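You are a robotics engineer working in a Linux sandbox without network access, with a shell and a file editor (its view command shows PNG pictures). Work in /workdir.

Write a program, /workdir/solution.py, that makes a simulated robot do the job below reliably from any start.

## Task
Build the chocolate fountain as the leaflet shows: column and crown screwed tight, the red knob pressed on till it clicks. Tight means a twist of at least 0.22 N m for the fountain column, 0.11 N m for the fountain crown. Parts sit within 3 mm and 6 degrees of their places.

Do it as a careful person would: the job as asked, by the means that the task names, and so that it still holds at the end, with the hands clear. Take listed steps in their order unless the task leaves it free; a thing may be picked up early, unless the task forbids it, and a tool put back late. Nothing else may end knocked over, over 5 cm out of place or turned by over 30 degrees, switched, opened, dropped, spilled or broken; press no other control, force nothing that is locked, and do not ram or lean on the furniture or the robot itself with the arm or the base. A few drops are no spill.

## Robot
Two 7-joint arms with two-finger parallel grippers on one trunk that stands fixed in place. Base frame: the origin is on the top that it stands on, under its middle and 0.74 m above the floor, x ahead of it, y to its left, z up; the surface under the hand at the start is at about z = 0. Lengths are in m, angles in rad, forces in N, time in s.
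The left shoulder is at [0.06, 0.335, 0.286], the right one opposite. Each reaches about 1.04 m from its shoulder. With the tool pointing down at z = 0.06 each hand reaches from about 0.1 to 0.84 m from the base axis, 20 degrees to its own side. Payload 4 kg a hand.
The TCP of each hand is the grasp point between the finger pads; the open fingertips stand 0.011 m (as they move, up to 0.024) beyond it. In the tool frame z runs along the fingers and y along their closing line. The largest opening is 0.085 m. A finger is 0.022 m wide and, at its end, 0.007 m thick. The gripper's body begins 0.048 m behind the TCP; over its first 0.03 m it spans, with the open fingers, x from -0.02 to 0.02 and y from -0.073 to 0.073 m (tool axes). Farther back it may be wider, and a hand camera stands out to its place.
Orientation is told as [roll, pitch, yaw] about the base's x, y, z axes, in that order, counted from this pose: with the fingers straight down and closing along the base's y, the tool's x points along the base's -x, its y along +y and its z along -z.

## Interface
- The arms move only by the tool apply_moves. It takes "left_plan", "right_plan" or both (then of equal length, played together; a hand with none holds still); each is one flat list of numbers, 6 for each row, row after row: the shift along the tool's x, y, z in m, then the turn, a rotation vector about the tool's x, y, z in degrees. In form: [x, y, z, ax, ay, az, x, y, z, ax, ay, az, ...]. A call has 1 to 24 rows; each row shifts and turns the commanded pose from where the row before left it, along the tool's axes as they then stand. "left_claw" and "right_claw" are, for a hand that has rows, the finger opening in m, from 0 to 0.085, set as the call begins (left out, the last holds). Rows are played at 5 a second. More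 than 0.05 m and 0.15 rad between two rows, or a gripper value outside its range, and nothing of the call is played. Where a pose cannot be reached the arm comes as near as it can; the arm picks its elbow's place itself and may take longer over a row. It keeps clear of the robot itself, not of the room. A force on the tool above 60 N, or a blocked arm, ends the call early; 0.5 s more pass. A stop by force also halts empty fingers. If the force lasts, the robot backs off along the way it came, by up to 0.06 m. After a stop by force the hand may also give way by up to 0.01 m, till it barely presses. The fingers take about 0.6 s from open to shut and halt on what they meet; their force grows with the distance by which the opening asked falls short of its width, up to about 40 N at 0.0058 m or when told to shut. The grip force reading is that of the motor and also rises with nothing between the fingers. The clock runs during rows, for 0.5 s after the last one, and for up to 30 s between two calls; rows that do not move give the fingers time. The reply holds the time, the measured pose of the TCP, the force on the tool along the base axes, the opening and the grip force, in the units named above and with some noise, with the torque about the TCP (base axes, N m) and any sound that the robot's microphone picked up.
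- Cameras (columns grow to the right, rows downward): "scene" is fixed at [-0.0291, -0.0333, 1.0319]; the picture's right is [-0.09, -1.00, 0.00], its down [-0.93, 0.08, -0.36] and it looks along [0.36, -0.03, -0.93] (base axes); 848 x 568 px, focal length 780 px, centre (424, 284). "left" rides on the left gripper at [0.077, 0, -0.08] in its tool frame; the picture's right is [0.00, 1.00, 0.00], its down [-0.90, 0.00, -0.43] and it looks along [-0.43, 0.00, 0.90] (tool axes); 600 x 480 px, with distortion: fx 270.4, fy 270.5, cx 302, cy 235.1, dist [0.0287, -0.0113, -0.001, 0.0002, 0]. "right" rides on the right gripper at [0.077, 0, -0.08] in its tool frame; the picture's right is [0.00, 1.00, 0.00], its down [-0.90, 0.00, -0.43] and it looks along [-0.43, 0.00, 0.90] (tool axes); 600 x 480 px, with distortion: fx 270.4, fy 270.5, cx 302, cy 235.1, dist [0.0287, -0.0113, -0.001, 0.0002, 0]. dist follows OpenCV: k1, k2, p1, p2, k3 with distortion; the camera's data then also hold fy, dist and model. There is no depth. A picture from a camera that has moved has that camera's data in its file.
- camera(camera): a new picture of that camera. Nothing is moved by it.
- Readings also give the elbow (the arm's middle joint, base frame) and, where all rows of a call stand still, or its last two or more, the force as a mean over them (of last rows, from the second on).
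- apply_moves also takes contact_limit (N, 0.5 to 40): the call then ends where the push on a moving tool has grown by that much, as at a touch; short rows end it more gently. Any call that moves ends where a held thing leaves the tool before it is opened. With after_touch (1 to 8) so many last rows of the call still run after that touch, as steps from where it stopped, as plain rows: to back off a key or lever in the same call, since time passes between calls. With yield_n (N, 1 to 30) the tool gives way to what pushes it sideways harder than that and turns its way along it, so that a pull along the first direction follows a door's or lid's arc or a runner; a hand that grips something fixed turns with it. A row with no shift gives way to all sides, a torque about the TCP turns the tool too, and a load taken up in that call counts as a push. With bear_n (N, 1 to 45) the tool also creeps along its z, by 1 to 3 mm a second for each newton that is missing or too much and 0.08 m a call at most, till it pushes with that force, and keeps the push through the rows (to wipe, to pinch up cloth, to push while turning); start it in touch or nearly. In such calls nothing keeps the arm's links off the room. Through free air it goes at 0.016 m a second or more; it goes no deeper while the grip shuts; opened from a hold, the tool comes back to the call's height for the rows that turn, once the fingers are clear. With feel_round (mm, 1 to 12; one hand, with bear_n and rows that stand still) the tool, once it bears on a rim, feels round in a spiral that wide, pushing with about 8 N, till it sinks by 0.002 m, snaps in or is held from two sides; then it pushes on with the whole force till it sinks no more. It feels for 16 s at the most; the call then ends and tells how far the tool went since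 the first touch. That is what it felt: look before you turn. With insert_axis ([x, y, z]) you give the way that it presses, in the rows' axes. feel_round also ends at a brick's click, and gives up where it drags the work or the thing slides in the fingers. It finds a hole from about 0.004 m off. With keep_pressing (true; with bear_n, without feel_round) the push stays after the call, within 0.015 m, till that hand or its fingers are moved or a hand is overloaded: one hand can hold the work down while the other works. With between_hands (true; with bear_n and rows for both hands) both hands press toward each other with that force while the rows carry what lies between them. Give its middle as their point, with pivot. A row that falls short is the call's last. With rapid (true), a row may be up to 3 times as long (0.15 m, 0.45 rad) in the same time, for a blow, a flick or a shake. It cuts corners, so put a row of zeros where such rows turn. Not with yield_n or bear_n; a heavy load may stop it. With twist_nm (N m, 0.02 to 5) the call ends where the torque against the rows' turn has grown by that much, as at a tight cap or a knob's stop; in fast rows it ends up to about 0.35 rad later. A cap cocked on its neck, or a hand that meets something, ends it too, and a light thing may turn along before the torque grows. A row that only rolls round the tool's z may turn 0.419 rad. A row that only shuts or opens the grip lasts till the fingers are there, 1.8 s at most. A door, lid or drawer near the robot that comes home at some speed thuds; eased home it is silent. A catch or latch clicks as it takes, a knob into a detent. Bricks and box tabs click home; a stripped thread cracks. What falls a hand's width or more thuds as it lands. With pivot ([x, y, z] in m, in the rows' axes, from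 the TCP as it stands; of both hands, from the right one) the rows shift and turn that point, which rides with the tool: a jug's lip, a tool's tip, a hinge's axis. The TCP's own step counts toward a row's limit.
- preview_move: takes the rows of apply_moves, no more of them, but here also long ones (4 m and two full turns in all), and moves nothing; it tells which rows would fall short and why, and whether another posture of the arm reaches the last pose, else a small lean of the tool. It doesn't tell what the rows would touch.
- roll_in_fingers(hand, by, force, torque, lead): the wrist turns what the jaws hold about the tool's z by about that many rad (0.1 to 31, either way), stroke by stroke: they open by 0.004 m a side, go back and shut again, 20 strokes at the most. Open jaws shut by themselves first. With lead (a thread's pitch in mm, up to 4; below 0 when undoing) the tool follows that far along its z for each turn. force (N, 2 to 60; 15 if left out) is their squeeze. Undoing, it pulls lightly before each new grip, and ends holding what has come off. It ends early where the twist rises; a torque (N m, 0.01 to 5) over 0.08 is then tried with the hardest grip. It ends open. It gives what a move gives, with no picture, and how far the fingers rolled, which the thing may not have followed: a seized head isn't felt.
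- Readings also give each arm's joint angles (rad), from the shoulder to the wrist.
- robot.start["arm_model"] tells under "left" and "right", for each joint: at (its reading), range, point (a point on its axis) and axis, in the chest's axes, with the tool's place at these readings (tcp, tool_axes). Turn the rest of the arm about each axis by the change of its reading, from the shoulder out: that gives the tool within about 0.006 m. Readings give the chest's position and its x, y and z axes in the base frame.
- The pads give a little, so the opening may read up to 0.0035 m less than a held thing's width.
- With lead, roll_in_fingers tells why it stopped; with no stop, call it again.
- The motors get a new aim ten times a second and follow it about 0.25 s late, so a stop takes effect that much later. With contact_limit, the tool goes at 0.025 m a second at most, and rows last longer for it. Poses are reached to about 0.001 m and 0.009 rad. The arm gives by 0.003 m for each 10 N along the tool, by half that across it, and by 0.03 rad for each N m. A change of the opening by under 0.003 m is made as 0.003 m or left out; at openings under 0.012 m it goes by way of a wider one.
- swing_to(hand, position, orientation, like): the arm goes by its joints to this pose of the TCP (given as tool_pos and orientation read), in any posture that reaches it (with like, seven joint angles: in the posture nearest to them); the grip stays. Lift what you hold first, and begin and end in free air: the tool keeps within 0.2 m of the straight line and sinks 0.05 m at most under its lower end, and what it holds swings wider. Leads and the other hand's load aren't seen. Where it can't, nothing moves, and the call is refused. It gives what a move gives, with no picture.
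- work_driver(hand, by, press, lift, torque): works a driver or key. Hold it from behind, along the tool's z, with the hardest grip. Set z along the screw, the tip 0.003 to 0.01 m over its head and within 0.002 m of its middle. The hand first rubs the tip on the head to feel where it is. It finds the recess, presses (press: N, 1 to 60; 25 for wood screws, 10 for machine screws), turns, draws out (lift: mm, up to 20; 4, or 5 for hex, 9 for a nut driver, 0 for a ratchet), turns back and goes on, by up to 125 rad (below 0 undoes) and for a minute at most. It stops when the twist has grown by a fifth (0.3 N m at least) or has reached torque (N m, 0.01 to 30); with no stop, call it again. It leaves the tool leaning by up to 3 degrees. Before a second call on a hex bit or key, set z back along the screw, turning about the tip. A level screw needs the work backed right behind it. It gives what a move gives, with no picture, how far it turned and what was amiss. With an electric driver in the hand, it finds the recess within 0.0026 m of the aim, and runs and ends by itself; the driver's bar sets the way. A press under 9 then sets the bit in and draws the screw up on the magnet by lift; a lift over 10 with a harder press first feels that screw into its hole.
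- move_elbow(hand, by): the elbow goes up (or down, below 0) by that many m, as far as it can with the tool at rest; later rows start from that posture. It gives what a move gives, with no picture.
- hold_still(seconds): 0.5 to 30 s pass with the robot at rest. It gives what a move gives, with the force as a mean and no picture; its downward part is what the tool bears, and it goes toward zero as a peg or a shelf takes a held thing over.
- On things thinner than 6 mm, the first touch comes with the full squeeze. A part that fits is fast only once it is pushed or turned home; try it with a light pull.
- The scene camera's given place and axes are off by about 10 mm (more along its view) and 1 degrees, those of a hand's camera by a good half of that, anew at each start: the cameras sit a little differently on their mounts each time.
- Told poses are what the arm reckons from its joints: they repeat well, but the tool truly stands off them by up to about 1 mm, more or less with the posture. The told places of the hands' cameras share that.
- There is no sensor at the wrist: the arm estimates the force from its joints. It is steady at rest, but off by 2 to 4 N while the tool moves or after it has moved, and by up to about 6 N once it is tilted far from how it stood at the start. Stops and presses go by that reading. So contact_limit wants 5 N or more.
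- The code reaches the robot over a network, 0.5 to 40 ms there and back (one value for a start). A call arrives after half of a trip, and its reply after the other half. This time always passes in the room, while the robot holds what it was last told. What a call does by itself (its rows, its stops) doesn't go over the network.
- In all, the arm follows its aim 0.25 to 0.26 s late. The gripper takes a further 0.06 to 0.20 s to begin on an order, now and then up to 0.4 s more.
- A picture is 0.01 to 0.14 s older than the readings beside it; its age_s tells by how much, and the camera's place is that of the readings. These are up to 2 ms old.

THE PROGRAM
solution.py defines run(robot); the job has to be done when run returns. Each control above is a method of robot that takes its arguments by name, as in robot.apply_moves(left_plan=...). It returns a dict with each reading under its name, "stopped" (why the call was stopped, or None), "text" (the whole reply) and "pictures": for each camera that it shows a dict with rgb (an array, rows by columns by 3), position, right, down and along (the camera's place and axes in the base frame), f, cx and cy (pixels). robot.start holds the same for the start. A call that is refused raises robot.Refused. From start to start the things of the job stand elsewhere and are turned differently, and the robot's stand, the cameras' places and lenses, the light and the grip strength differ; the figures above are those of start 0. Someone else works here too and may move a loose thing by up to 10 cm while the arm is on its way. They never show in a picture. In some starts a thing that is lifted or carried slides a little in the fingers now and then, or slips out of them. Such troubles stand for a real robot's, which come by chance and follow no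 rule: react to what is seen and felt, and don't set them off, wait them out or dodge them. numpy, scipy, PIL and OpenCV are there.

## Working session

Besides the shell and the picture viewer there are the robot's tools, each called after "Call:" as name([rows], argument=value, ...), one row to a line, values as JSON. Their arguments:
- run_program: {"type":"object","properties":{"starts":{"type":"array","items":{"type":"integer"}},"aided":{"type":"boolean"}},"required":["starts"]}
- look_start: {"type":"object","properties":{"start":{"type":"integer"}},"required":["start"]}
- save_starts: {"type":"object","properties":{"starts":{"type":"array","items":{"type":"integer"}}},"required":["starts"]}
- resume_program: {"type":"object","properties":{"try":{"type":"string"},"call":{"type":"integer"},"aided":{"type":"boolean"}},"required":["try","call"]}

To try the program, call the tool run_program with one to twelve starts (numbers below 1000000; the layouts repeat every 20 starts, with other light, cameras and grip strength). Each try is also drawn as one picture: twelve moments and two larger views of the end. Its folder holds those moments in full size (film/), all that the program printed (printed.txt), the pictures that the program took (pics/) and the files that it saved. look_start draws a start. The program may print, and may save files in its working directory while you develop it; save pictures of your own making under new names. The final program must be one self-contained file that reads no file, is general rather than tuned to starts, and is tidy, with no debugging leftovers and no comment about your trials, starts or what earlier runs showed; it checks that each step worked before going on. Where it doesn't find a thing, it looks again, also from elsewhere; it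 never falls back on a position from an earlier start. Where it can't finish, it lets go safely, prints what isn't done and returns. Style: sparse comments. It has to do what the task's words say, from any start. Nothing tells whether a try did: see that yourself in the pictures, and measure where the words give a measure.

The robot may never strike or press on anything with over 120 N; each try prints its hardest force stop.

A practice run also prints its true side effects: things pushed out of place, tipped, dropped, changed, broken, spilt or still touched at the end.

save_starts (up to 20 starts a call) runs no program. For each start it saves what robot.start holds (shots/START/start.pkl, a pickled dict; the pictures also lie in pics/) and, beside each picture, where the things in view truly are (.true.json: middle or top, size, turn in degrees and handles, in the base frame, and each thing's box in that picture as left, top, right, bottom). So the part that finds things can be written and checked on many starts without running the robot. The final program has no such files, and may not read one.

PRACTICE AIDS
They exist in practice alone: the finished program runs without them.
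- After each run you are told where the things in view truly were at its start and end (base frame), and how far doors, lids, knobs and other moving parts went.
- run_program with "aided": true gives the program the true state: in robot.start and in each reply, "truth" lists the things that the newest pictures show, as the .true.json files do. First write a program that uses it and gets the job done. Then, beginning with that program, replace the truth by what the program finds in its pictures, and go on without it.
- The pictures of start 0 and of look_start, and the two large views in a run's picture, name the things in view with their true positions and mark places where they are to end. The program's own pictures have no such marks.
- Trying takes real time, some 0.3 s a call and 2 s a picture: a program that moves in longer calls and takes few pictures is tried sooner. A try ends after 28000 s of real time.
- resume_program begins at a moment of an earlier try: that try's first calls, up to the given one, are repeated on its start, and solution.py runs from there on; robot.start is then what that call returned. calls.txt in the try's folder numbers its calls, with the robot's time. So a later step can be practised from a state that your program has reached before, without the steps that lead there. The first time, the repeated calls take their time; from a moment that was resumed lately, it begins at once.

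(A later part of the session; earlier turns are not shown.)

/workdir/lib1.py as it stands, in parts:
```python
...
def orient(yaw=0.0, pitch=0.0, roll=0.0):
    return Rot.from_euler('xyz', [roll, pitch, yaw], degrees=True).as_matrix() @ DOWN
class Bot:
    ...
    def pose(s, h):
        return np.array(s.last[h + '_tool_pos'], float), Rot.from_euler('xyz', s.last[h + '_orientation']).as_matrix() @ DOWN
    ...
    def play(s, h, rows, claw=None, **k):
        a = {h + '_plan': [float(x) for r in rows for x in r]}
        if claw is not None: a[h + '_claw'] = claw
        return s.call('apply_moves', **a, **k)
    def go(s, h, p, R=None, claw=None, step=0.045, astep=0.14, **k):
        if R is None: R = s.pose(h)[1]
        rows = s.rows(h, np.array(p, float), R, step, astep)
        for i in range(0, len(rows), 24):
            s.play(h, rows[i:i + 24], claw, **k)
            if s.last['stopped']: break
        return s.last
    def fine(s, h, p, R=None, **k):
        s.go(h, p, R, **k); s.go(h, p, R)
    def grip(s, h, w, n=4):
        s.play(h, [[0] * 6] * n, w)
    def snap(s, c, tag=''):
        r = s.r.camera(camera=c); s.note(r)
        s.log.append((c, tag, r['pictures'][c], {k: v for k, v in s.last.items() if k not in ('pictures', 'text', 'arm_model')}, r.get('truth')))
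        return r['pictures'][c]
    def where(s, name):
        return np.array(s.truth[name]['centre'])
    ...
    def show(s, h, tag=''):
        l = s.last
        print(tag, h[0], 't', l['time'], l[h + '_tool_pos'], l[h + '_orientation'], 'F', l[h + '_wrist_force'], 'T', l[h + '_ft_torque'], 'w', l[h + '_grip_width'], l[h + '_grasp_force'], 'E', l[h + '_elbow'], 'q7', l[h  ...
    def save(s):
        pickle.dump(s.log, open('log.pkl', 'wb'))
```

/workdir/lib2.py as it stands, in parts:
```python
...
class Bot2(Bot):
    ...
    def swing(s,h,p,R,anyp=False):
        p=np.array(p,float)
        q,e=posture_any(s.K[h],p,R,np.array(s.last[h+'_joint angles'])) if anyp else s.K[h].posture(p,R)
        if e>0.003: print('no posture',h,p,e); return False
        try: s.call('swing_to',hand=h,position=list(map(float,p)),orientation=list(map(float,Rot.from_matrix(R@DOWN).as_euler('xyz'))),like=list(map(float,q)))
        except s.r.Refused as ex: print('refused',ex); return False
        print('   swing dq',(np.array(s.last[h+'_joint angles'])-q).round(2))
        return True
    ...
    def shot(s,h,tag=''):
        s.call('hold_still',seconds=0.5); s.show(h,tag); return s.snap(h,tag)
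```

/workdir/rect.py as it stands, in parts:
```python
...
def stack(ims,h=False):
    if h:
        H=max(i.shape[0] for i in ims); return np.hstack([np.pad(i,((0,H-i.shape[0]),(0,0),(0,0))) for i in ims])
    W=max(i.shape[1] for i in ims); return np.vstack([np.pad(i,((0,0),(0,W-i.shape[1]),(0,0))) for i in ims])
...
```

View /workdir/v/a.png

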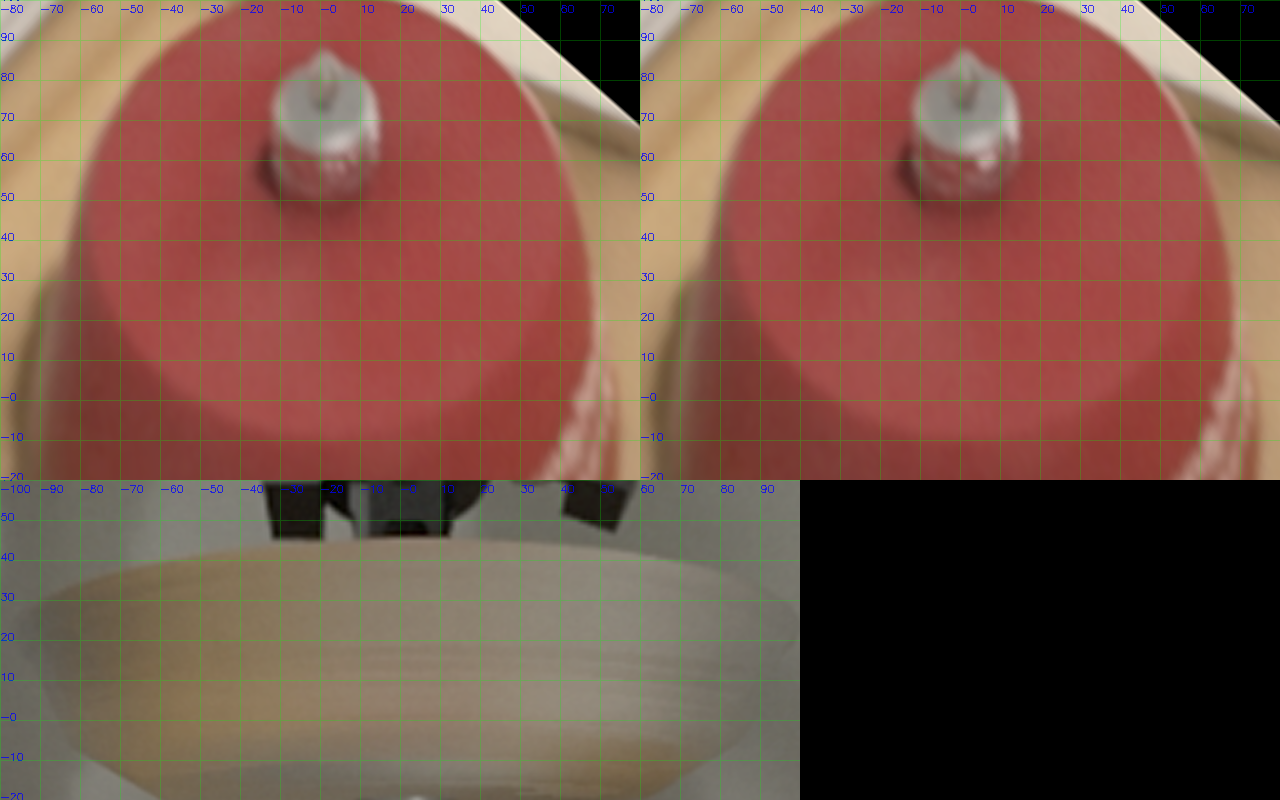

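```bash
cd /workdir; cat > vis.py <<'EOF'
import numpy as np, cv2
from scipy.ndimage import map_coordinates
from scipy.optimize import least_squares
from scipy.spatial.transform import Rotation as Rot

UP = np.array([0.0, 0.0, 1.0])
CAMERA_AT = np.array([0.077, 0.0, -0.08])
CAMERA_AXES = Rot.from_euler('zy', [90, -25.5], degrees=True).as_matrix()


def unit(v):
    return v / np.linalg.norm(v, axis=-1, keepdims=True)


def tilted(axis):
    turn = np.cross(UP, axis)
    return Rot.from_rotvec(turn / max(np.linalg.norm(turn), 1e-12) * np.arccos(np.clip(axis[2], -1, 1))).as_matrix()


def finger_reach(opening):
    return 0.05715 * np.sqrt(1 - (opening / 0.1143 - 0.099) ** 2) - 0.0327


class Shape:
    CELL = 0.0005

    def __init__(self, section, rings, sides=()):
        self.section = np.array(section) / 1000
        self.rings = np.array(rings).reshape(-1, 2) / 1000
        self.sides = np.array(sides).reshape(-1, 2, 2) / 1000
        self.radius, self.height = self.section.max(0)
        solid = np.zeros((int(self.height / self.CELL) + 4, int(self.radius / self.CELL) + 4), np.uint8)
        cv2.fillPoly(solid, [np.rint(self.section / self.CELL + [0, 1]).astype(np.int32)], 1)
        self.solid = cv2.erode(solid, np.ones((3, 3), np.uint8)) > 0

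    def hides(self, pose, points, eye):
        R = tilted(pose[1])
        points, eye = (points - pose[0]) @ R, (eye - pose[0]) @ R
        way = unit(eye - points)
        nearest = ((UP * self.height / 2 - points) * way).sum(1)
        span = np.hypot(self.radius, self.height / 2)
        steps = np.maximum(nearest[:, None] + np.arange(-span, span, 0.0012), 0.001)
        along = points[:, None] + way[:, None] * steps[..., None]
        r = np.rint(np.hypot(along[..., 0], along[..., 1]) / self.CELL).astype(int).clip(0, self.solid.shape[1] - 1)
        z = np.rint(along[..., 2] / self.CELL + 1).astype(int).clip(0, self.solid.shape[0] - 1)
        return self.solid[z, r].any(1)

    def outline(self, pose, eye, spacing):
        R = tilted(pose[1])
        eye = (eye - pose[0]) @ R
        points, tangents, labels = [], [], []
        for k, (r, z) in enumerate(self.rings):
            a = np.linspace(0, 2 * np.pi, int(np.clip(2 * np.pi * r / spacing, 24, 120)), endpoint=False)
            points.append(np.c_[r * np.cos(a), r * np.sin(a), np.full(len(a), z)])
            tangents.append(np.c_[-np.sin(a), np.cos(a), 0 * a])
            labels.append(np.full(len(a), k))
        for k, ((r0, z0), (r1, z1)) in enumerate(self.sides):
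            cos = (r0 + (r1 - r0) / (z1 - z0) * (eye[2] - z0)) / np.hypot(eye[0], eye[1])
            if abs(cos) > 0.9:
                continue
            for a in np.arctan2(eye[1], eye[0]) + np.array([1, -1]) * np.arccos(cos):
                ends = np.array([[r * np.cos(a), r * np.sin(a), z] for r, z in ((r0, z0), (r1, z1))])
                n = max(3, int(np.linalg.norm(np.cross(ends[1] - ends[0], unit(eye - ends[0]))) / spacing))
                points.append(ends[0] + np.linspace(0.1, 0.9, n)[:, None] * (ends[1] - ends[0]))
                tangents.append(np.tile(unit(ends[1] - ends[0]), (n, 1)))
                labels.append(np.full(n, len(self.rings) + k))
        return np.vstack(points), np.vstack(tangents), np.concatenate(labels)


class View:
    def __init__(self, picture, mount=np.zeros(6), opening=None):
        self.rgb = picture['rgb']
        self.image = cv2.GaussianBlur(self.rgb.astype(np.float32), (0, 0), 0.7)
        self.focus = np.array([picture['f'], picture.get('fy', picture['f'])])
        self.middle = np.array([picture['cx'], picture['cy']])
        self.dist = np.array(picture.get('dist', np.zeros(5)), float)
        self.told = np.array(picture['position'], float), Rot.from_matrix(
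            np.column_stack([picture['right'], picture['down'], picture['along']])).as_matrix()
        self.tool_axes = self.told[1] @ CAMERA_AXES.T
        self.tool = self.told[0] - self.tool_axes @ CAMERA_AT
        self.opening = opening
        self.remount(mount)

    def placed(self, mount):
        return self.told[0] + self.told[1] @ mount[:3], self.told[1] @ Rot.from_rotvec(mount[3:]).as_matrix()

    def remount(self, mount):
        self.eye, self.axes = self.placed(mount)
        self.free = np.zeros(self.rgb.shape[:2], np.uint8)
        self.free[4:-4, 4:-4] = 1
        if self.opening is None:
            return
        w, tip = self.opening / 2, finger_reach(self.opening)
        blocks = [[(0.022, -0.04, -0.046), (0.022, 0.04, -0.046), (0.04, -0.04, -0.075), (0.04, 0.04, -0.075)]]
        for s in (1, -1):
            blocks.append([(0.012, s * y, z) for y, z in ((w - 0.001, tip + 0.001), (w + 0.009, tip + 0.001), (w + 0.018, tip - 0.04), (w - 0.001, tip - 0.04))])
            blocks.append([(0.021, s * y, z) for y, z in ((w + 0.003, tip - 0.034), (w + 0.025, tip - 0.032), (0.08, -0.06), (0.006, -0.07))])
        for block in blocks:
            corners = np.vstack([block, np.array(block) * [-1, 1, 1]]) @ self.tool_axes.T + self.tool
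            cv2.fillConvexPoly(self.free, cv2.convexHull(np.rint(self.project(corners, lens=False)).astype(np.int32)), 0)

    def project(self, points, mount=None, lens=True):
        eye, axes = (self.eye, self.axes) if mount is None else self.placed(mount)
        q = (points - eye) @ axes
        depth = np.maximum(q[..., 2], 1e-3)
        x, y = (q[..., 0] / depth).clip(-9, 9), (q[..., 1] / depth).clip(-9, 9)
        k1, k2, p1, p2, k3 = self.dist * lens
        r = np.minimum(x * x + y * y, 2.5)
        d = 1 + r * (k1 + r * (k2 + r * k3))
        return np.stack([x * d + 2 * p1 * x * y + p2 * (r + 2 * x * x), y * d + p1 * (r + 2 * y * y) + 2 * p2 * x * y], -1) * self.focus + self.middle

    def shows(self, pixels):
        at = np.rint(pixels).astype(int)
        return self.free[at[..., 1].clip(0, self.free.shape[0] - 1), at[..., 0].clip(0, self.free.shape[1] - 1)] > 0

    def sample(self, pixels):
        flat = pixels.reshape(len(pixels), -1, 2).astype(np.float32)
        return cv2.remap(self.image, flat, None, cv2.INTER_CUBIC, borderMode=cv2.BORDER_REPLICATE).reshape(*pixels.shape[:-1], 3)

    def trace(self, points, tangents):
        pixels = self.project(points)
        along = unit(self.project(points + 1e-4 * tangents) - pixels + 1e-9)
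        return pixels, np.c_[-along[:, 1], along[:, 0]]

    def edges(self, pixels, normals, reach):
        steps = np.arange(-reach - 1, reach + 1.01, 0.5)
        across = np.array([-1.0, 0.0, 1.0])[:, None] * (normals[:, None, ::-1] * [1, -1])
        colours = self.sample(pixels[:, None, None] + across[:, None] + (steps[:, None] * normals[:, None])[:, :, None]).mean(2)
        slope = np.linalg.norm(colours[:, 2:] - colours[:, :-2], axis=2) / np.sqrt(3)
        before, at, after = slope[:, :-2], slope[:, 1:-1], slope[:, 2:]
        merit = np.where((at >= before) & (at > after), np.sqrt(at) / (1 + (steps[2:-2] / reach) ** 2), 0)
        n, i = np.arange(len(pixels)), merit.argmax(1)
        a, b, c = before[n, i], at[n, i], after[n, i]
        shift = steps[2:-2][i] + 0.5 * np.clip((a - c) / (2 * (a - 2 * b + c) - 1e-9), -0.5, 0.5)
        return pixels + normals * shift[:, None], np.where(merit[n, i] > 0, b, 0)

    def marks(self, shape, pose, reach, others=()):
        points, tangents, labels = shape.outline(pose, self.eye, 2.5 * np.linalg.norm(self.eye - pose[0] - pose[1] * shape.height / 2) / self.focus[0])
        R = tilted(pose[1])
        world = pose[0] + points @ R.T
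        pixels, normals = self.trace(world, tangents @ R.T)
        seen = self.shows(pixels)
        for other, at in [(shape, pose), *others]:
            seen[seen] = ~other.hides(at, world[seen], self.eye)
        if not seen.any():
            return None
        found, strength = self.edges(pixels[seen], normals[seen], reach)
        return dict(points=points[seen], found=found, normals=normals[seen], weight=strength / (strength + 4) * (strength > 1.2), labels=labels[seen])
EOF
cat > geo.py <<'EOF'
from vis import *
def tier(R,ro,ri):
    return Shape([(R,0),((R+ro)/2+4,15),(ro,20),(ro,32),(ri,32),(ri,18),(R-3,0)],[(ro,32),(ri,32),(R,0),(ro,20)],[((ro,20),(ro,32))])
SH={
'base':Shape([(0,0),(72,0),(72,4),(61,57),(12.5,57),(12.5,74),(3,74),(3,83),(0,83)],[(61,57),(12,74),(71.5,4)],[((71.5,4),(61,57))]),
'basin':Shape([(13,0),(62,0),(80,10),(91,34),(84,34),(74,13),(60,3),(13,3)],[(91,34),(84,34),(13,3)]),
'column':Shape([(13,0),(24.5,0),(24.5,38),(22,38),(22,74),(19.5,74),(19.5,110),(17,110),(17,150),(13,150)],[(17,150),(13,150),(19.5,110),(22,74),(24.5,38),(24.5,0)],[((24.5,0),(24.5,38)),((22,38),(22,74)),((19.5,74),(19.5,110)),((17,110),(17,146))]),
'auger':Shape([(0,0),(11.3,0),(11.3,13),(9,13),(9,130),(6,130),(6,180),(0,180)],[(6,180)],[((6,135),(6,180))]),
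'crown':Shape([(18,0),(22,0),(22,12),(28,20),(28,29),(25,29),(25,21),(19,13),(13,13),(13,10),(18,10)],[(28,29),(25,29),(22,0),(13,13)],[((28,20),(28,29)),((22,0),(22,12))]),
'knob':Shape([(0,0),(11,0),(11,20),(8,23),(0,23)],[(11,20),(8,23),(11,0)],[((11,0),(11,20))]),
'large':tier(67,26.5,22.5),'middle':tier(54,24,20),'small':tier(41,21.5,17.5)}
EOF
cat > t5.py <<'EOF'
from geo import *
import pickle,sys
np.set_printoptions(precision=2,suppress=True,linewidth=200)
CAL=pickle.load(open('cal0.pkl','rb'))
T={'base':[0.412,-0.098,0],'basin':[0.404,0.218,0.004],'auger':[0.329,0.07,0.007],'large':[0.432,-0.391,0.004],'middle':[0.303,-0.265,0.004],'small':[0.287,-0.41,0.004],'column':[0.439,0.066,0.004],'crown':[0.263,0.262,0.004],'knob':[0.259,0.162,0.004]}
T={k:np.array(v) for k,v in T.items()}
V=[(c,View(P,CAL[c],r[c+'_grip_width'])) for c,t,P,r,_ in pickle.load(open('runs/004_start0/log.pkl','rb'))[2:]]
V+=[(c,View(d['pictures'][c],CAL[c],0.085)) for c,d in pickle.load(open('runs/003_start0/log.pkl','rb'))]
V+=[(c,View(P,CAL[c],r[c+'_grip_width'])) for i,(c,t,P,r,_) in enumerate(pickle.load(open('runs/005_start0/log.pkl','rb'))) if i in (0,2,4)]
names=list(T)
for it,reach in enumerate((3,2.5,2,1.5,1.5)):
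    obs=[]
    for h,v in V:
        v.remount(CAL[h])
        for n in names:
            if np.linalg.norm(v.eye-T[n])>0.42: continue
            m=v.marks(SH[n],(T[n],UP),reach,[(SH[o],(T[o],UP)) for o in names if o!=n and np.linalg.norm(T[o]-T[n])<0.22])
            if m is None: continue
            k=(m['weight']>0)&((m['labels']<len(SH[n].rings))|(n=='auger'))
            if k.sum()>8: obs.append((h,v,n,{a:b[k] for a,b in m.items()}))
    off={};o=12
    for n in names: off[n]=o; o+=2+2*len(SH[n].rings)
    def res(x):
        out=[]
        for h,v,n,m in obs:
            p=m['points'].copy(); g=np.vstack([x[off[n]+2:off[n]+2+2*len(SH[n].rings)].reshape(-1,2),np.zeros((1,2))])[np.minimum(m['labels'],len(SH[n].rings))]
            p[:,:2]*=(1+g[:,0]/np.hypot(p[:,0],p[:,1]))[:,None]; p[:,2]+=g[:,1]; p[:,:2]+=x[off[n]:off[n]+2]
            out.append(((v.project(p+T[n],CAL[h]+(x[:6] if h=='left' else x[6:12]))-m['found'])*m['normals']).sum(1)*m['weight'])
        out.append(x/0.002)
        for n,k,z in (('basin',0,.034),('column',0,.15),('crown',0,.029),('large',0,.032),('middle',0,.032),('small',0,.032)):
            out.append([(SH[n].rings[k,1]+x[off[n]+3+2*k]-z)/2e-6])
        return np.concatenate(out)
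    f=least_squares(res,np.zeros(o),loss='soft_l1',f_scale=0.2,x_scale=0.001,max_nfev=12); x=f.x
    CAL['left']=CAL['left']+x[:6];CAL['right']=CAL['right']+x[6:12]
    for n in names:
        T[n][:2]+=x[off[n]:off[n]+2]; SH[n].rings+=x[off[n]+2:off[n]+2+2*len(SH[n].rings)].reshape(-1,2)
    print(it,len(f.fun),np.median(np.abs(f.fun)),[(CAL[h][:3]*1e3,np.degrees(CAL[h][3:])) for h in CAL])
for n in names: print(n,T[n]*1e3,(SH[n].rings*1e3).round(1).tolist())
pickle.dump(CAL,open('cal1.pkl','wb'))
EOF
time python3 t5.py
```

```text
0 27310 0.20598788035804383 [(array([  7.91,  -9.43, -12.83]), array([-0.33,  0.08, -0.07])), (array([ 2.96,  5.04, -5.96]), array([ 0.21, -0.1 , -0.6 ]))]
1 25231 0.17453308570479656 [(array([  8.02,  -9.65, -12.69]), array([-0.35,  0.06, -0.05])), (array([ 2.86,  5.06, -6.03]), array([ 0.21, -0.08, -0.59]))]
2 23986 0.16334534289861571 [(array([  8.01,  -9.67, -12.63]), array([-0.35,  0.06, -0.06])), (array([ 2.91,  5.08, -6.04]), array([ 0.22, -0.09, -0.61]))]
3 23815 0.16215317550495506 [(array([  7.98,  -9.68, -12.63]), array([-0.35,  0.07, -0.06])), (array([ 2.92,  5.13, -6.06]), array([ 0.22, -0.09, -0.61]))]
4 23455 0.16046838147176598 [(array([  7.99,  -9.67, -12.61]), array([-0.34,  0.07, -0.07])), (array([ 2.92,  5.15, -6.05]), array([ 0.23, -0.09, -0.62]))]
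base [413.64 -99.14   0.  ] [[59.4, 55.3], [13.0, 70.3], [72.0, 0.1]]
basin [403.89 217.05   4.  ] [[92.1, 34.0], [86.7, 34.2], [13.2, 3.2]]
auger [328.94  69.54   7.  ] [[5.9, 175.4]]
large [ 431.75 -392.16    4.  ] [[26.5, 32.0], [22.3, 31.9], [66.6, -0.1], [26.4, 19.6]]
middle [ 303.13 -266.06    4.  ] [[24.2, 32.0], [19.7, 31.8], [53.7, -0.3], [23.7, 19.6]]
small [ 286.69 -410.73    4.  ] [[21.6, 32.0], [17.3, 31.9], [40.8, 0.1], [21.1, 19.3]]
column [438.74  65.72   4.  ] [[17.0, 150.0], [13.0, 149.4], [19.6, 109.5], [22.1, 74.7], [24.7, 39.5], [24.3, 0.3]]
crown [262.19 262.41   4.  ] [[26.2, 29.0], [26.1, 29.4], [22.7, 1.2], [13.3, 6.5]]
knob [259.02 161.75   4.  ] [[11.2, 19.5], [10.7, 18.6], [10.3, 0.9]]
real	1m31.479s
user	1m39.673s
sys	0m1.086s
```

```bash
cd /workdir; cat > dbg.py <<'EOF'
import numpy as np, cv2
from vis import tilted
def overlay(v,shape,pose,size=420,draw=True,text=None,others=()):
    c=pose[0]+pose[1]*shape.height/2
    R=tilted(pose[1]); a=np.linspace(0,6.28,24)
    pts=np.vstack([np.c_[r*np.cos(a),r*np.sin(a),a*0+z] for r,z in shape.section])@R.T+pose[0]
    u=v.project(pts); lo,hi=u.min(0),u.max(0); m=(lo+hi)/2; half=min(max(hi-lo)/2*1.15+4,300); s=size/(2*half)
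    M=np.array([[s,0,size/2-s*m[0]],[0,s,size/2-s*m[1]]])
    im=cv2.warpAffine((255*(v.rgb[...,::-1]/255.)**0.75).astype('u1'),M,(size,size),flags=cv2.INTER_CUBIC)
    if draw:
        k=v.marks(shape,pose,2,others)
        if k is not None:
            for p in v.project(k['points']@R.T+pose[0]): cv2.circle(im,tuple(np.rint(M@[*p,1]).astype(int)),1,(0,255,0),-1)
    if text: cv2.putText(im,text,(4,14),0,0.45,(0,255,255),1)
    return im
def grid(ims,cols,out='v/a.png'):
    ims=list(ims)
    while len(ims)%cols: ims.append(np.zeros_like(ims[0]))
    cv2.imwrite(out,np.vstack([np.hstack(ims[i:i+cols]) for i in range(0,len(ims),cols)]))
EOF
cat > t6.py <<'EOF'
from geo import *
from dbg import *
import pickle,json
CAL=pickle.load(open('cal1.pkl','rb'))
T={'base':[0.412,-0.099,0],'basin':[0.4039,0.2171,0.004],'auger':[0.3289,0.0695,0.007],'large':[0.432,-0.391,0.004],'column':[0.4387,0.0657,0.004],'crown':[0.2622,0.2624,0.004],'knob':[0.259,0.1618,0.004]}
L=pickle.load(open('runs/005_start0/log.pkl','rb'));L4=pickle.load(open('runs/004_start0/log.pkl','rb'))
def V(L,i): c,t,P,r,_=L[i]; return View(P,CAL[c],r[c+'_grip_width'])
def V2(n):
    P=json.load(open(f'runs/002_start0/pics/{n}.json')); P['rgb']=cv2.imread(f'runs/002_start0/pics/{n}.png')[...,::-1]; return View(P,CAL[n[4:]],0.085)
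ims=[]
for v,n,p in [(V2('062_left'),'crown',0),(V(L,16),'crown',0),(V(L,17),'crown',0),(V(L4,13),'crown',0),(V(L4,13),'knob',0),(V(L,16),'knob',0),(V(L,11),'knob',0),(V(L4,4),'auger',0),(V(L,28),'auger',0),(V2('027_right'),'base',[0.320,-0.065,0]),(V(L4,29),'base',0),(V(L4,15),'base',0),(V2('047_left'),'basin',0),(V(L,22),'basin',0),(V(L4,4),'column',0),(V2('032_right'),'large',0)]:
    ims.append(overlay(v,SH[n],(np.array(p or T[n]),UP)))
grid(ims,4)
EOF
python3 t6.py
```

```text
(no output)
```

View /workdir/v/a.png

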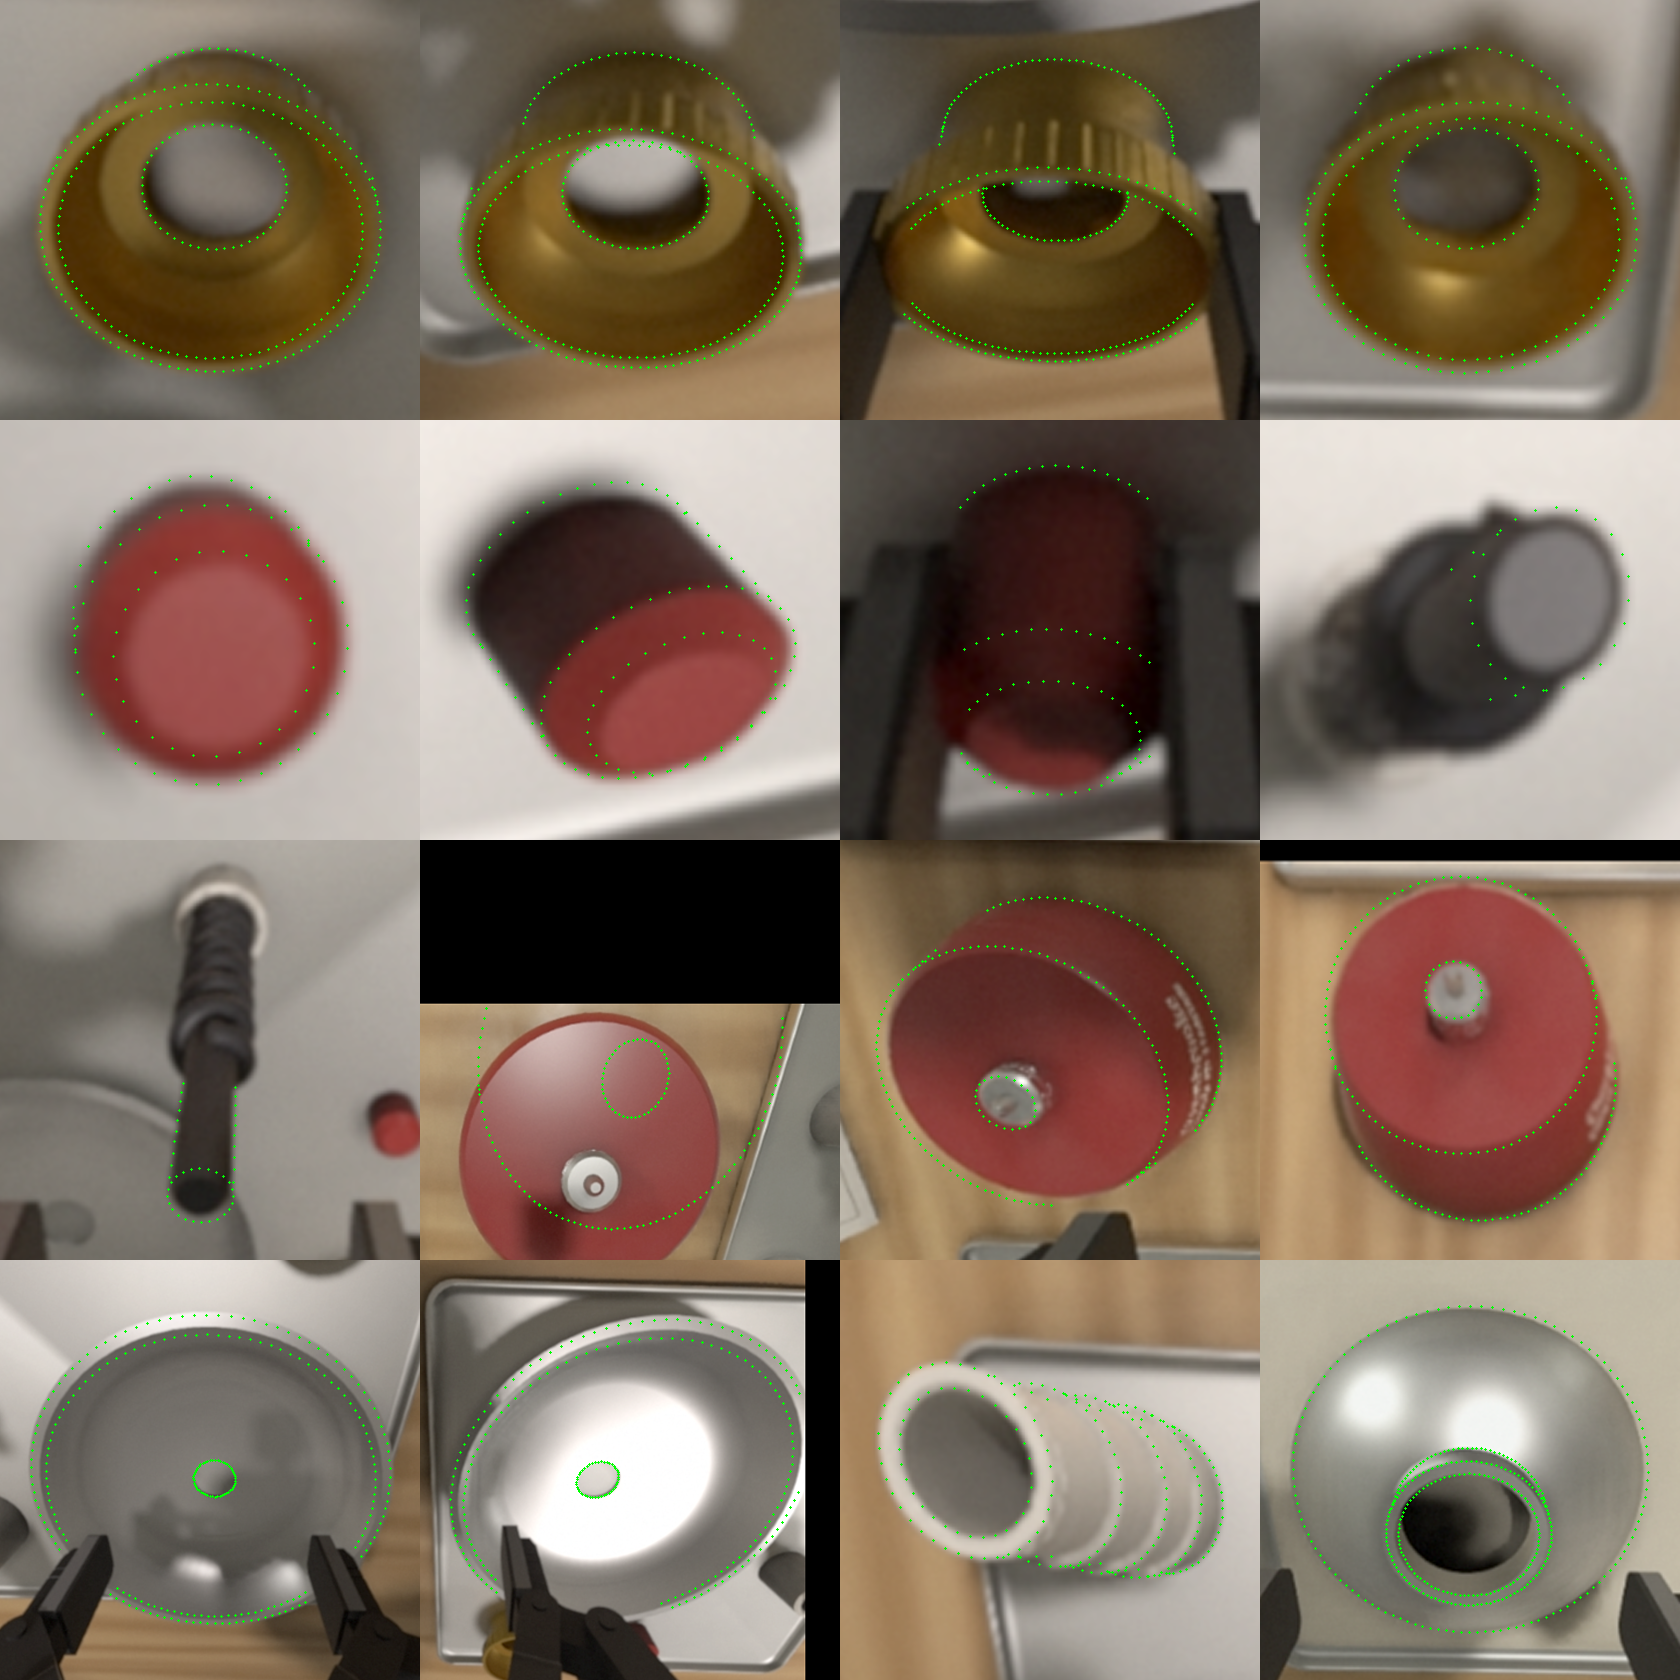

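```bash
cd /workdir; cat > geo.py <<'EOF'
from vis import *
def tier(R,ro,ri):
    return Shape([(R,0),((R+ro)/2+4,15),(ro,20),(ro,32),(ri,32),(ri,20),(R-3,0)],[(ro,32),(ri,32),(R-0.2,0),(ro,20),(ri,20)],[((ro,20),(ro,32))])
SH={
'base':Shape([(0,0),(72,0),(72,4),(59.5,55),(12.5,55),(12.5,70),(11,73),(3,73),(3,83),(0,83)],[(59.5,55),(11,73),(72,0)],[((71,4),(59.5,55))]),
'basin':Shape([(13,0),(62,0),(82,12),(92,34),(86.7,34),(77,14),(60,3),(13,3)],[(92,34),(86.7,34),(13.2,3)]),
'column':Shape([(13,0),(24.5,0),(24.5,39),(22,39),(22,74.5),(19.5,74.5),(19.5,110),(17,110),(17,150),(13,150)],[(17,150),(13,150),(19.5,110),(22,74.5),(24.5,39),(24.5,0)],[((24.5,0),(24.5,39)),((22,39),(22,74)),((19.5,75),(19.5,110)),((17,110),(17,144))]),
'auger':Shape([(0,0),(11.3,0),(11.3,13),(9,13),(9,130),(6,130),(6,176),(4.5,180),(0,180)],[(4.5,180)],[((6,135),(6,176))]),
'crown':Shape([(18,0),(22,0),(22,12),(27.5,20),(27.5,29),(25.5,29),(25.5,21),(19,12),(13,12),(13,10),(18,10)],[(27.5,29),(25.5,29),(22,0),(13,12)],[((28,20),(28,29)),((22,0),(22,12))]),
'knob':Shape([(0,0),(10.8,0),(10.8,19),(7.5,23),(0,23)],[(10.8,19),(7.3,23),(10.5,0)],[((10.8,0),(10.8,19))]),
'large':tier(67,26.5,22.4),'middle':tier(54,24,19.9),'small':tier(41,21.5,17.4)}

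def shifted(pose, x):
    """The pose moved by x[:3] and tipped by x[3:]."""
    return pose[0] + x[:3], unit(tilted(pose[1]) @ np.r_[x[3:5], 1.0])

def misfit(view, marks, pose, mount=None):
    world = pose[0] + marks['points'] @ tilted(pose[1]).T
    return ((view.project(world, mount) - marks['found']) * marks['normals']).sum(1)

def refine(view, shape, pose, slack, reaches=(4, 2.5, 1.5), others=()):
    x = np.zeros(5); slack=np.array(slack)
    for reach in reaches:
        marks = view.marks(shape, shifted(pose, x * slack), reach, others)
        if marks is None:
            return pose, 0.0
        x = least_squares(lambda x: np.r_[misfit(view, marks, shifted(pose, x * slack)) * marks['weight'], x], x, loss='soft_l1', f_scale=0.3).x
    pose = shifted(pose, x * slack)
    return pose, float(np.mean(marks['weight'] * (np.abs(misfit(view, marks, pose)) < 0.8)))
EOF
sed -i "s/CAL=pickle.load(open('cal0.pkl','rb'))/CAL=pickle.load(open('cal1.pkl','rb'))/; s/enumerate((3,2.5,2,1.5,1.5))/enumerate((1.5,1.5,1))/; s/if i in (0,2,4)\]/if i in (0,2,4,10,16,22,28)]/; s/cal1.pkl','wb'/cal2.pkl','wb'/; s/>0.42: continue/>0.36: continue/" t5.py
sed -i "s/('crown',0,.029),/('crown',0,.029),('knob',1,.023),('auger',0,.18),/" t5.py
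time python3 t5.py; cat > t7.py <<'EOF'
from geo import *
from dbg import *
import pickle
np.set_printoptions(precision=4,suppress=True)
CAL=pickle.load(open('cal1.pkl','rb'))
L=pickle.load(open('runs/005_start0/log.pkl','rb'))
def V(L,i): c,t,P,r,_=L[i]; return View(P,CAL[c],r[c+'_grip_width'])
v=V(L,26); best=None
for a in (18,22,26,30):
  for dz in (-0.004,0,0.004):
    R=Rot.from_euler('x',a,degrees=True).as_matrix()
    g=v.tool+[0,0.002,-0.011+dz]
    pose=(g+R@[0,-0.089,-0.034],R[:,2])
    p,s=refine(v,SH['basin'],pose,[.003,.003,.003,.05,.05],(10,6,4,2.5,1.5)); 
    if best is None or s>best[1]: best=p,s
p,s=best; print(p[0]-v.tool,np.degrees(np.arccos(p[1][2])),p[1],s)
grid([overlay(v,SH['basin'],p,700)],1)
EOF
python3 t7.py
```

```text
0 17516 0.17879575638028125 [(array([  8.18,  -9.53, -12.43]), array([-0.32,  0.  , -0.05])), (array([ 3.17,  5.29, -6.  ]), array([ 0.26, -0.15, -0.61]))]
1 17354 0.17703881560212392 [(array([  8.35,  -9.42, -12.29]), array([-0.29, -0.05, -0.04])), (array([ 3.14,  5.39, -6.02]), array([ 0.28, -0.15, -0.61]))]
2 16750 0.17042751347465446 [(array([  8.34,  -9.41, -12.26]), array([-0.29, -0.06, -0.03])), (array([ 3.15,  5.52, -6.04]), array([ 0.31, -0.15, -0.62]))]
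base [412.54 -95.56   0.  ] [[57.9, 54.3], [9.4, 72.5], [70.7, 0.1]]
basin [404.01 217.15   4.  ] [[92.1, 34.0], [86.9, 34.3], [13.2, 3.1]]
auger [329.1   69.72   7.  ] [[4.4, 180.0]]
large [ 431.77 -392.21    4.  ] [[26.5, 32.0], [22.4, 32.0], [66.7, 0.1], [26.5, 19.8], [22.4, 18.8]]
middle [ 303.16 -266.09    4.  ] [[24.2, 32.0], [19.7, 31.9], [53.7, -0.2], [23.7, 19.5], [20.3, 17.6]]
small [ 286.66 -410.73    4.  ] [[21.7, 32.0], [17.3, 32.1], [40.8, 0.3], [21.4, 19.7], [17.5, 18.8]]
column [438.7   65.89   4.  ] [[17.0, 150.0], [13.0, 149.3], [19.5, 110.7], [21.9, 75.5], [24.4, 39.4], [24.1, -0.3]]
crown [262.58 261.9    4.  ] [[27.0, 29.0], [26.0, 29.6], [22.1, 0.3], [13.0, 13.0]]
knob [259.03 161.85   4.  ] [[10.7, 19.4], [7.1, 23.0], [10.4, 0.1]]
[-0.0013 -0.0695 -0.0738] 21.060129678576683 [-0.003  -0.3593  0.9332] 0.7646492863582429
real	0m32.288s
user	0m36.544s
sys	0m0.673s
```

```bash
cd /workdir; cat > lib3.py <<'EOF'
CAL={'left':np.r_[8.1e-3,-9.55e-3,-12.45e-3,np.radians([-0.32,0.02,-0.05])],'right':np.r_[3.05e-3,5.25e-3,-6.03e-3,np.radians([0.25,-0.12,-0.61])]}
L,Rr='left','right'
def rotz(a): return Rot.from_euler('z',a,degrees=True).as_matrix()
def rim_grasp(az,s):
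    u=np.array([np.cos(np.radians(az)),np.sin(np.radians(az)),0]); t=np.radians(21.3)
    z=-(np.cos(t)*UP+np.sin(t)*u); y=s*(np.cos(t)*u-np.sin(t)*UP)
    return u*0.0893+UP*0.034+z*(0.018-0.0243),np.column_stack([np.cross(y,z),y,z])
def view(b,h,tag):
    return View(b.shot(h,tag),CAL[h],b.last[h+'_grip_width'])
def zrows(b,h,d,n):
    R=b.pose(h)[1]; return [list(R.T@np.array(d)/n)+[0,0,0]]*n
def tru(b,n):
    b.snap('scene','truth'); return b.truth[n]
def carry(b,h,p,R=None,**k):
    if R is None: R=b.pose(h)[1]
    p0,R0=b.pose(h); rv=Rot.from_matrix(R0.T@R).as_rotvec()
    n=int(np.ceil(max(np.linalg.norm(np.array(p)-p0)/0.12,np.linalg.norm(rv)/0.7,0.01)))
    for i in range(1,n+1):
        b.go(h,p0+(np.array(p)-p0)*i/n,R0@Rot.from_rotvec(rv*i/n).as_matrix(),step=0.03,**k)
        if b.last['left_elbow'][1]>0.335: b.swing(L,*b.pose(L))
def run(robot):
    if 'arm_model' not in robot.start: print('no arm model at resume')
    b = Bot2(robot)
    try: main(b)
    finally: b.save()
EOF
cat > mk.sh <<'EOF'
cd /workdir; (cat lib1.py vis.py; grep -v "^from vis" geo.py; cat kin.py lib2.py lib3.py; cat) > solution.py
EOF
bash mk.sh <<'EOF'
def main(b):
    b.swing(L,[0.40,0.2,0.33],orient(90))
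    b.swing(Rr,[0.40,-0.3,0.3],orient(-90))
    # base close-ups
    for k in range(2):
        B=np.array(tru(b,'fountain base')['centre'])*[1,1,0]
        b.go(Rr,B+[0,0,0.2],orient(-90)); b.shot(Rr,'base'); b.go(Rr,B+[0,-0.03,0.115],orient(-90)); b.shot(Rr,'base')
    B=np.array(tru(b,'fountain base')['centre'])*[1,1,0]; print(B)
    for yaw in (-180,-135,-45,0):
        b.go(Rr,B+rotz(yaw)@[0.02,0,0.14],orient(yaw)); b.shot(Rr,'base')
    b.go(Rr,B+[0,-0.1,0.3],orient(-90))
    p,R=b.eye(B+[0,0,0.07],0.22,100,8); b.swing(Rr,p+[0,0,0.12],R,True); b.go(Rr,p,R); b.shot(Rr,'base side')
    C=np.array([0.404,0.2172,0.004]); g,R=rim_grasp(35,1)
    b.swing(L,C+g+[0,0,0.2],R); b.go(L,C+g-0.04*R[:,2],R,claw=0.026); b.go(L,C+g-0.04*R[:,2],R); b.shot(L,'pre')
    b.go(L,C+g,R,contact_limit=8); b.show(L); b.grip(L,0.0,5); b.show(L,'grip')
    b.go(L,C+g+[0,0,0.03],R,step=0.01); v=view(b,L,'lift')
    pose,s=refine(v,SH['basin'],(C+[0,0,0.03],UP),[.003,.003,.003,.05,.05],(8,4,2.5,1.5)); print(pose,s)
    carry(b,L,C+g+[0,0,0.21]); v=view(b,L,'lift')
    pose,s=refine(v,SH['basin'],(C+[0,0,0.21],UP),[.003,.003,.003,.05,.05],(8,4,2.5,1.5)); print(pose,s)
    loc=v.tool_axes.T@(pose[0]-v.tool); ax=v.tool_axes.T@pose[1]; print('in hand',loc,ax)
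    R2=rotz(-35)@tilted(pose[1]).T@v.tool_axes
    carry(b,L,B+[0,0,0.21]-R2@loc,R2); 
    for z in (0.12,0.09,0.076):
        b.fine(L,B+[0,0,z]-R2@loc,R2); v=view(b,L,f'hover {z}'); b.shot(Rr,f'hover {z}')
        pose,s=refine(v,SH['basin'],(v.tool+v.tool_axes@loc,v.tool_axes@ax),[.003,.003,.003,.05,.05]); print(pose,s)
    b.play(L,zrows(b,L,[0,0,-0.026],13),contact_limit=5); b.show(L,'down'); v=view(b,L,'down'); b.shot(Rr,'down')
    pose,s=refine(v,SH['basin'],(v.tool+v.tool_axes@loc,v.tool_axes@ax),[.003,.003,.003,.05,.05]); print(pose,s)
    print(tru(b,'fountain basin'),b.truth['fountain base'])
EOF
```

```text
(no output)
```

Call:
run_program(starts=[0], aided=true)

```text
start 0: the program ran to its end; ended at 91 s after 76 calls; force stops 0; side effects: fountain basin is still touched; picture: runs/006_start0/film.png
truly, at the start (base frame, m): fountain base middle [0.412, -0.098, 0.042], turned -91.0 degrees; fountain basin middle [0.404, 0.218, 0.021], turned -92.0 degrees; fountain auger middle [0.329, 0.07, 0.097], turned -92.0 degrees; large fountain tier middle [0.432, -0.391, 0.02], turned -91.0 degrees; middle fountain tier middle [0.303, -0.265, 0.02], turned -91.0 degrees; small fountain tier middle [0.287, -0.41, 0.02], turned -91.0 degrees; fountain column middle [0.439, 0.066, 0.079], turned -92.0 degrees; fountain crown middle [0.263, 0.262, 0.019], turned -92.0 degrees; auger knob middle [0.259, 0.162, 0.016], turned -92.0 degrees; leaflet middle [0.644, -0.198, 0.133], turned -89.0 degrees; tier tray middle [0.372, -0.336, 0.006], turned -91.0 degrees; basin tray middle [0.363, 0.174, 0.017], turned -92.0 degrees
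truly, at the end (base frame, m): fountain base middle [0.412, -0.098, 0.042], turned -91.0 degrees; fountain basin middle [0.413, -0.103, 0.09], turned -124.0 degrees; fountain auger middle [0.329, 0.07, 0.097], turned -92.0 degrees; large fountain tier middle [0.432, -0.391, 0.02], turned -91.0 degrees; middle fountain tier middle [0.303, -0.265, 0.02], turned -91.0 degrees; small fountain tier middle [0.287, -0.41, 0.02], turned -91.0 degrees; fountain column middle [0.439, 0.066, 0.079], turned -92.0 degrees; fountain crown middle [0.263, 0.262, 0.019], turned -92.0 degrees; auger knob middle [0.259, 0.162, 0.016], turned -92.0 degrees; leaflet middle [0.644, -0.198, 0.133], turned -89.0 degrees; tier tray middle [0.372, -0.336, 0.006], turned -91.0 degrees; basin tray middle [0.363, 0.174, 0.017], turned -92.0 degrees
and [ 0.0008 -0.0691  0.0678] [-0.0019 -0.3666 -0.9304]
   >> apply_moves ['left hand out of reach, approached as far as the arm can: row 4 (row 4: joint 6 at its end (1 is at the shoulder); short by 0.021 m and 0.035 rad)']
hover 0.12 l t 78.7 [0.5011, -0.0984, 0.1576] [-0.374, -0.005, -1.571] F [0.6, -0.6, -2.0] T [0.2, -0.17, -0.03] w 0.0048 37.8 E [0.371, 0.1029, 0.4549] q7 -2.265
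hover 0.12 r t 79.8 [0.4306, -0.2091, 0.1357] [0.007, -1.126, 1.74] F [-1.4, 4.1, 0.5] T [-0.47, 0.23, -0.08] w 0.0852 0.0 E [0.3953, -0.3499, 0.5401] q7 -0.185
(array([ 0.4112, -0.0977,  0.1206]), array([0.0005, 0.0127, 0.9999])) 0.28436903681351955
hover 0.09 l t 82.5 [0.5013, -0.0985, 0.1276] [-0.377, -0.005, -1.562] F [2.1, -0.1, -2.2] T [0.1, 0.06, 0.11] w 0.0048 37.7 E [0.3739, 0.1031, 0.45] q7 -2.253
hover 0.09 r t 83.5 [0.4306, -0.2091, 0.1357] [0.007, -1.126, 1.74] F [-1.3, 4.1, 0.7] T [-0.48, 0.24, -0.05] w 0.0852 0.0 E [0.3953, -0.3499, 0.5401] q7 -0.185
(array([ 0.4172, -0.0986,  0.0938]), array([-0.0191,  0.007 ,  0.9998])) 0.3925421669434063
hover 0.076 l t 86.2 [0.501, -0.0983, 0.114] [-0.373, -0.003, -1.571] F [2.8, -0.7, -0.9] T [0.32, 0.09, -0.08] w 0.0048 37.8 E [0.3739, 0.1009, 0.447] q7 -2.241
hover 0.076 r t 87.2 [0.4306, -0.2091, 0.1357] [0.007, -1.126, 1.74] F [-1.4, 4.0, 0.4] T [-0.45, 0.24, -0.05] w 0.0852 0.0 E [0.3953, -0.3499, 0.5401] q7 -0.185
(array([ 0.4173, -0.0979,  0.0804]), array([-0.0254,  0.0079,  0.9996])) 0.3757860847285891
   >> apply_moves ["stopped in row 4 (left hand): the force on the tool changed by as much as was asked; the commanded pose now lies on the row's line, as far along as the tool got"]
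down l t 88.7 [0.5009, -0.0987, 0.1111] [-0.375, -0.003, -1.57] F [2.8, -1.4, -0.3] T [0.22, 0.14, -0.08] w 0.0048 37.6 E [0.375, 0.0999, 0.4449] q7 -2.239
down l t 89.7 [0.5011, -0.0986, 0.1113] [-0.375, -0.003, -1.57] F [2.6, -1.3, -0.8] T [0.22, 0.13, -0.1] w 0.0048 38.1 E [0.3752, 0.101, 0.4449] q7 -2.239
down r t 90.8 [0.4306, -0.2091, 0.1357] [0.007, -1.126, 1.74] F [-1.5, 4.1, 0.6] T [-0.47, 0.23, -0.09] w 0.0852 0.1 E [0.3953, -0.3499, 0.5401] q7 -0.185
(array([ 0.4169, -0.0982,  0.0779]), array([-0.0173,  0.0108,  0.9998])) 0.3498354302808035
{'name': 'fountain basin', 'centre': [0.413, -0.103, 0.09], 'size': [0.182, 0.182, 0.034], 'yaw': -124.0, 'tilt': 1, 'foot_top_z': [0.071, 0.109]} {'name': 'fountain base', 'centre': [0.412, -0.098, 0.042], 'size': [0.144, 0.144, 0.083], 'yaw': -91.0, 'tilt': 0, 'foot_top_z': [0.0, 0.083]}
```

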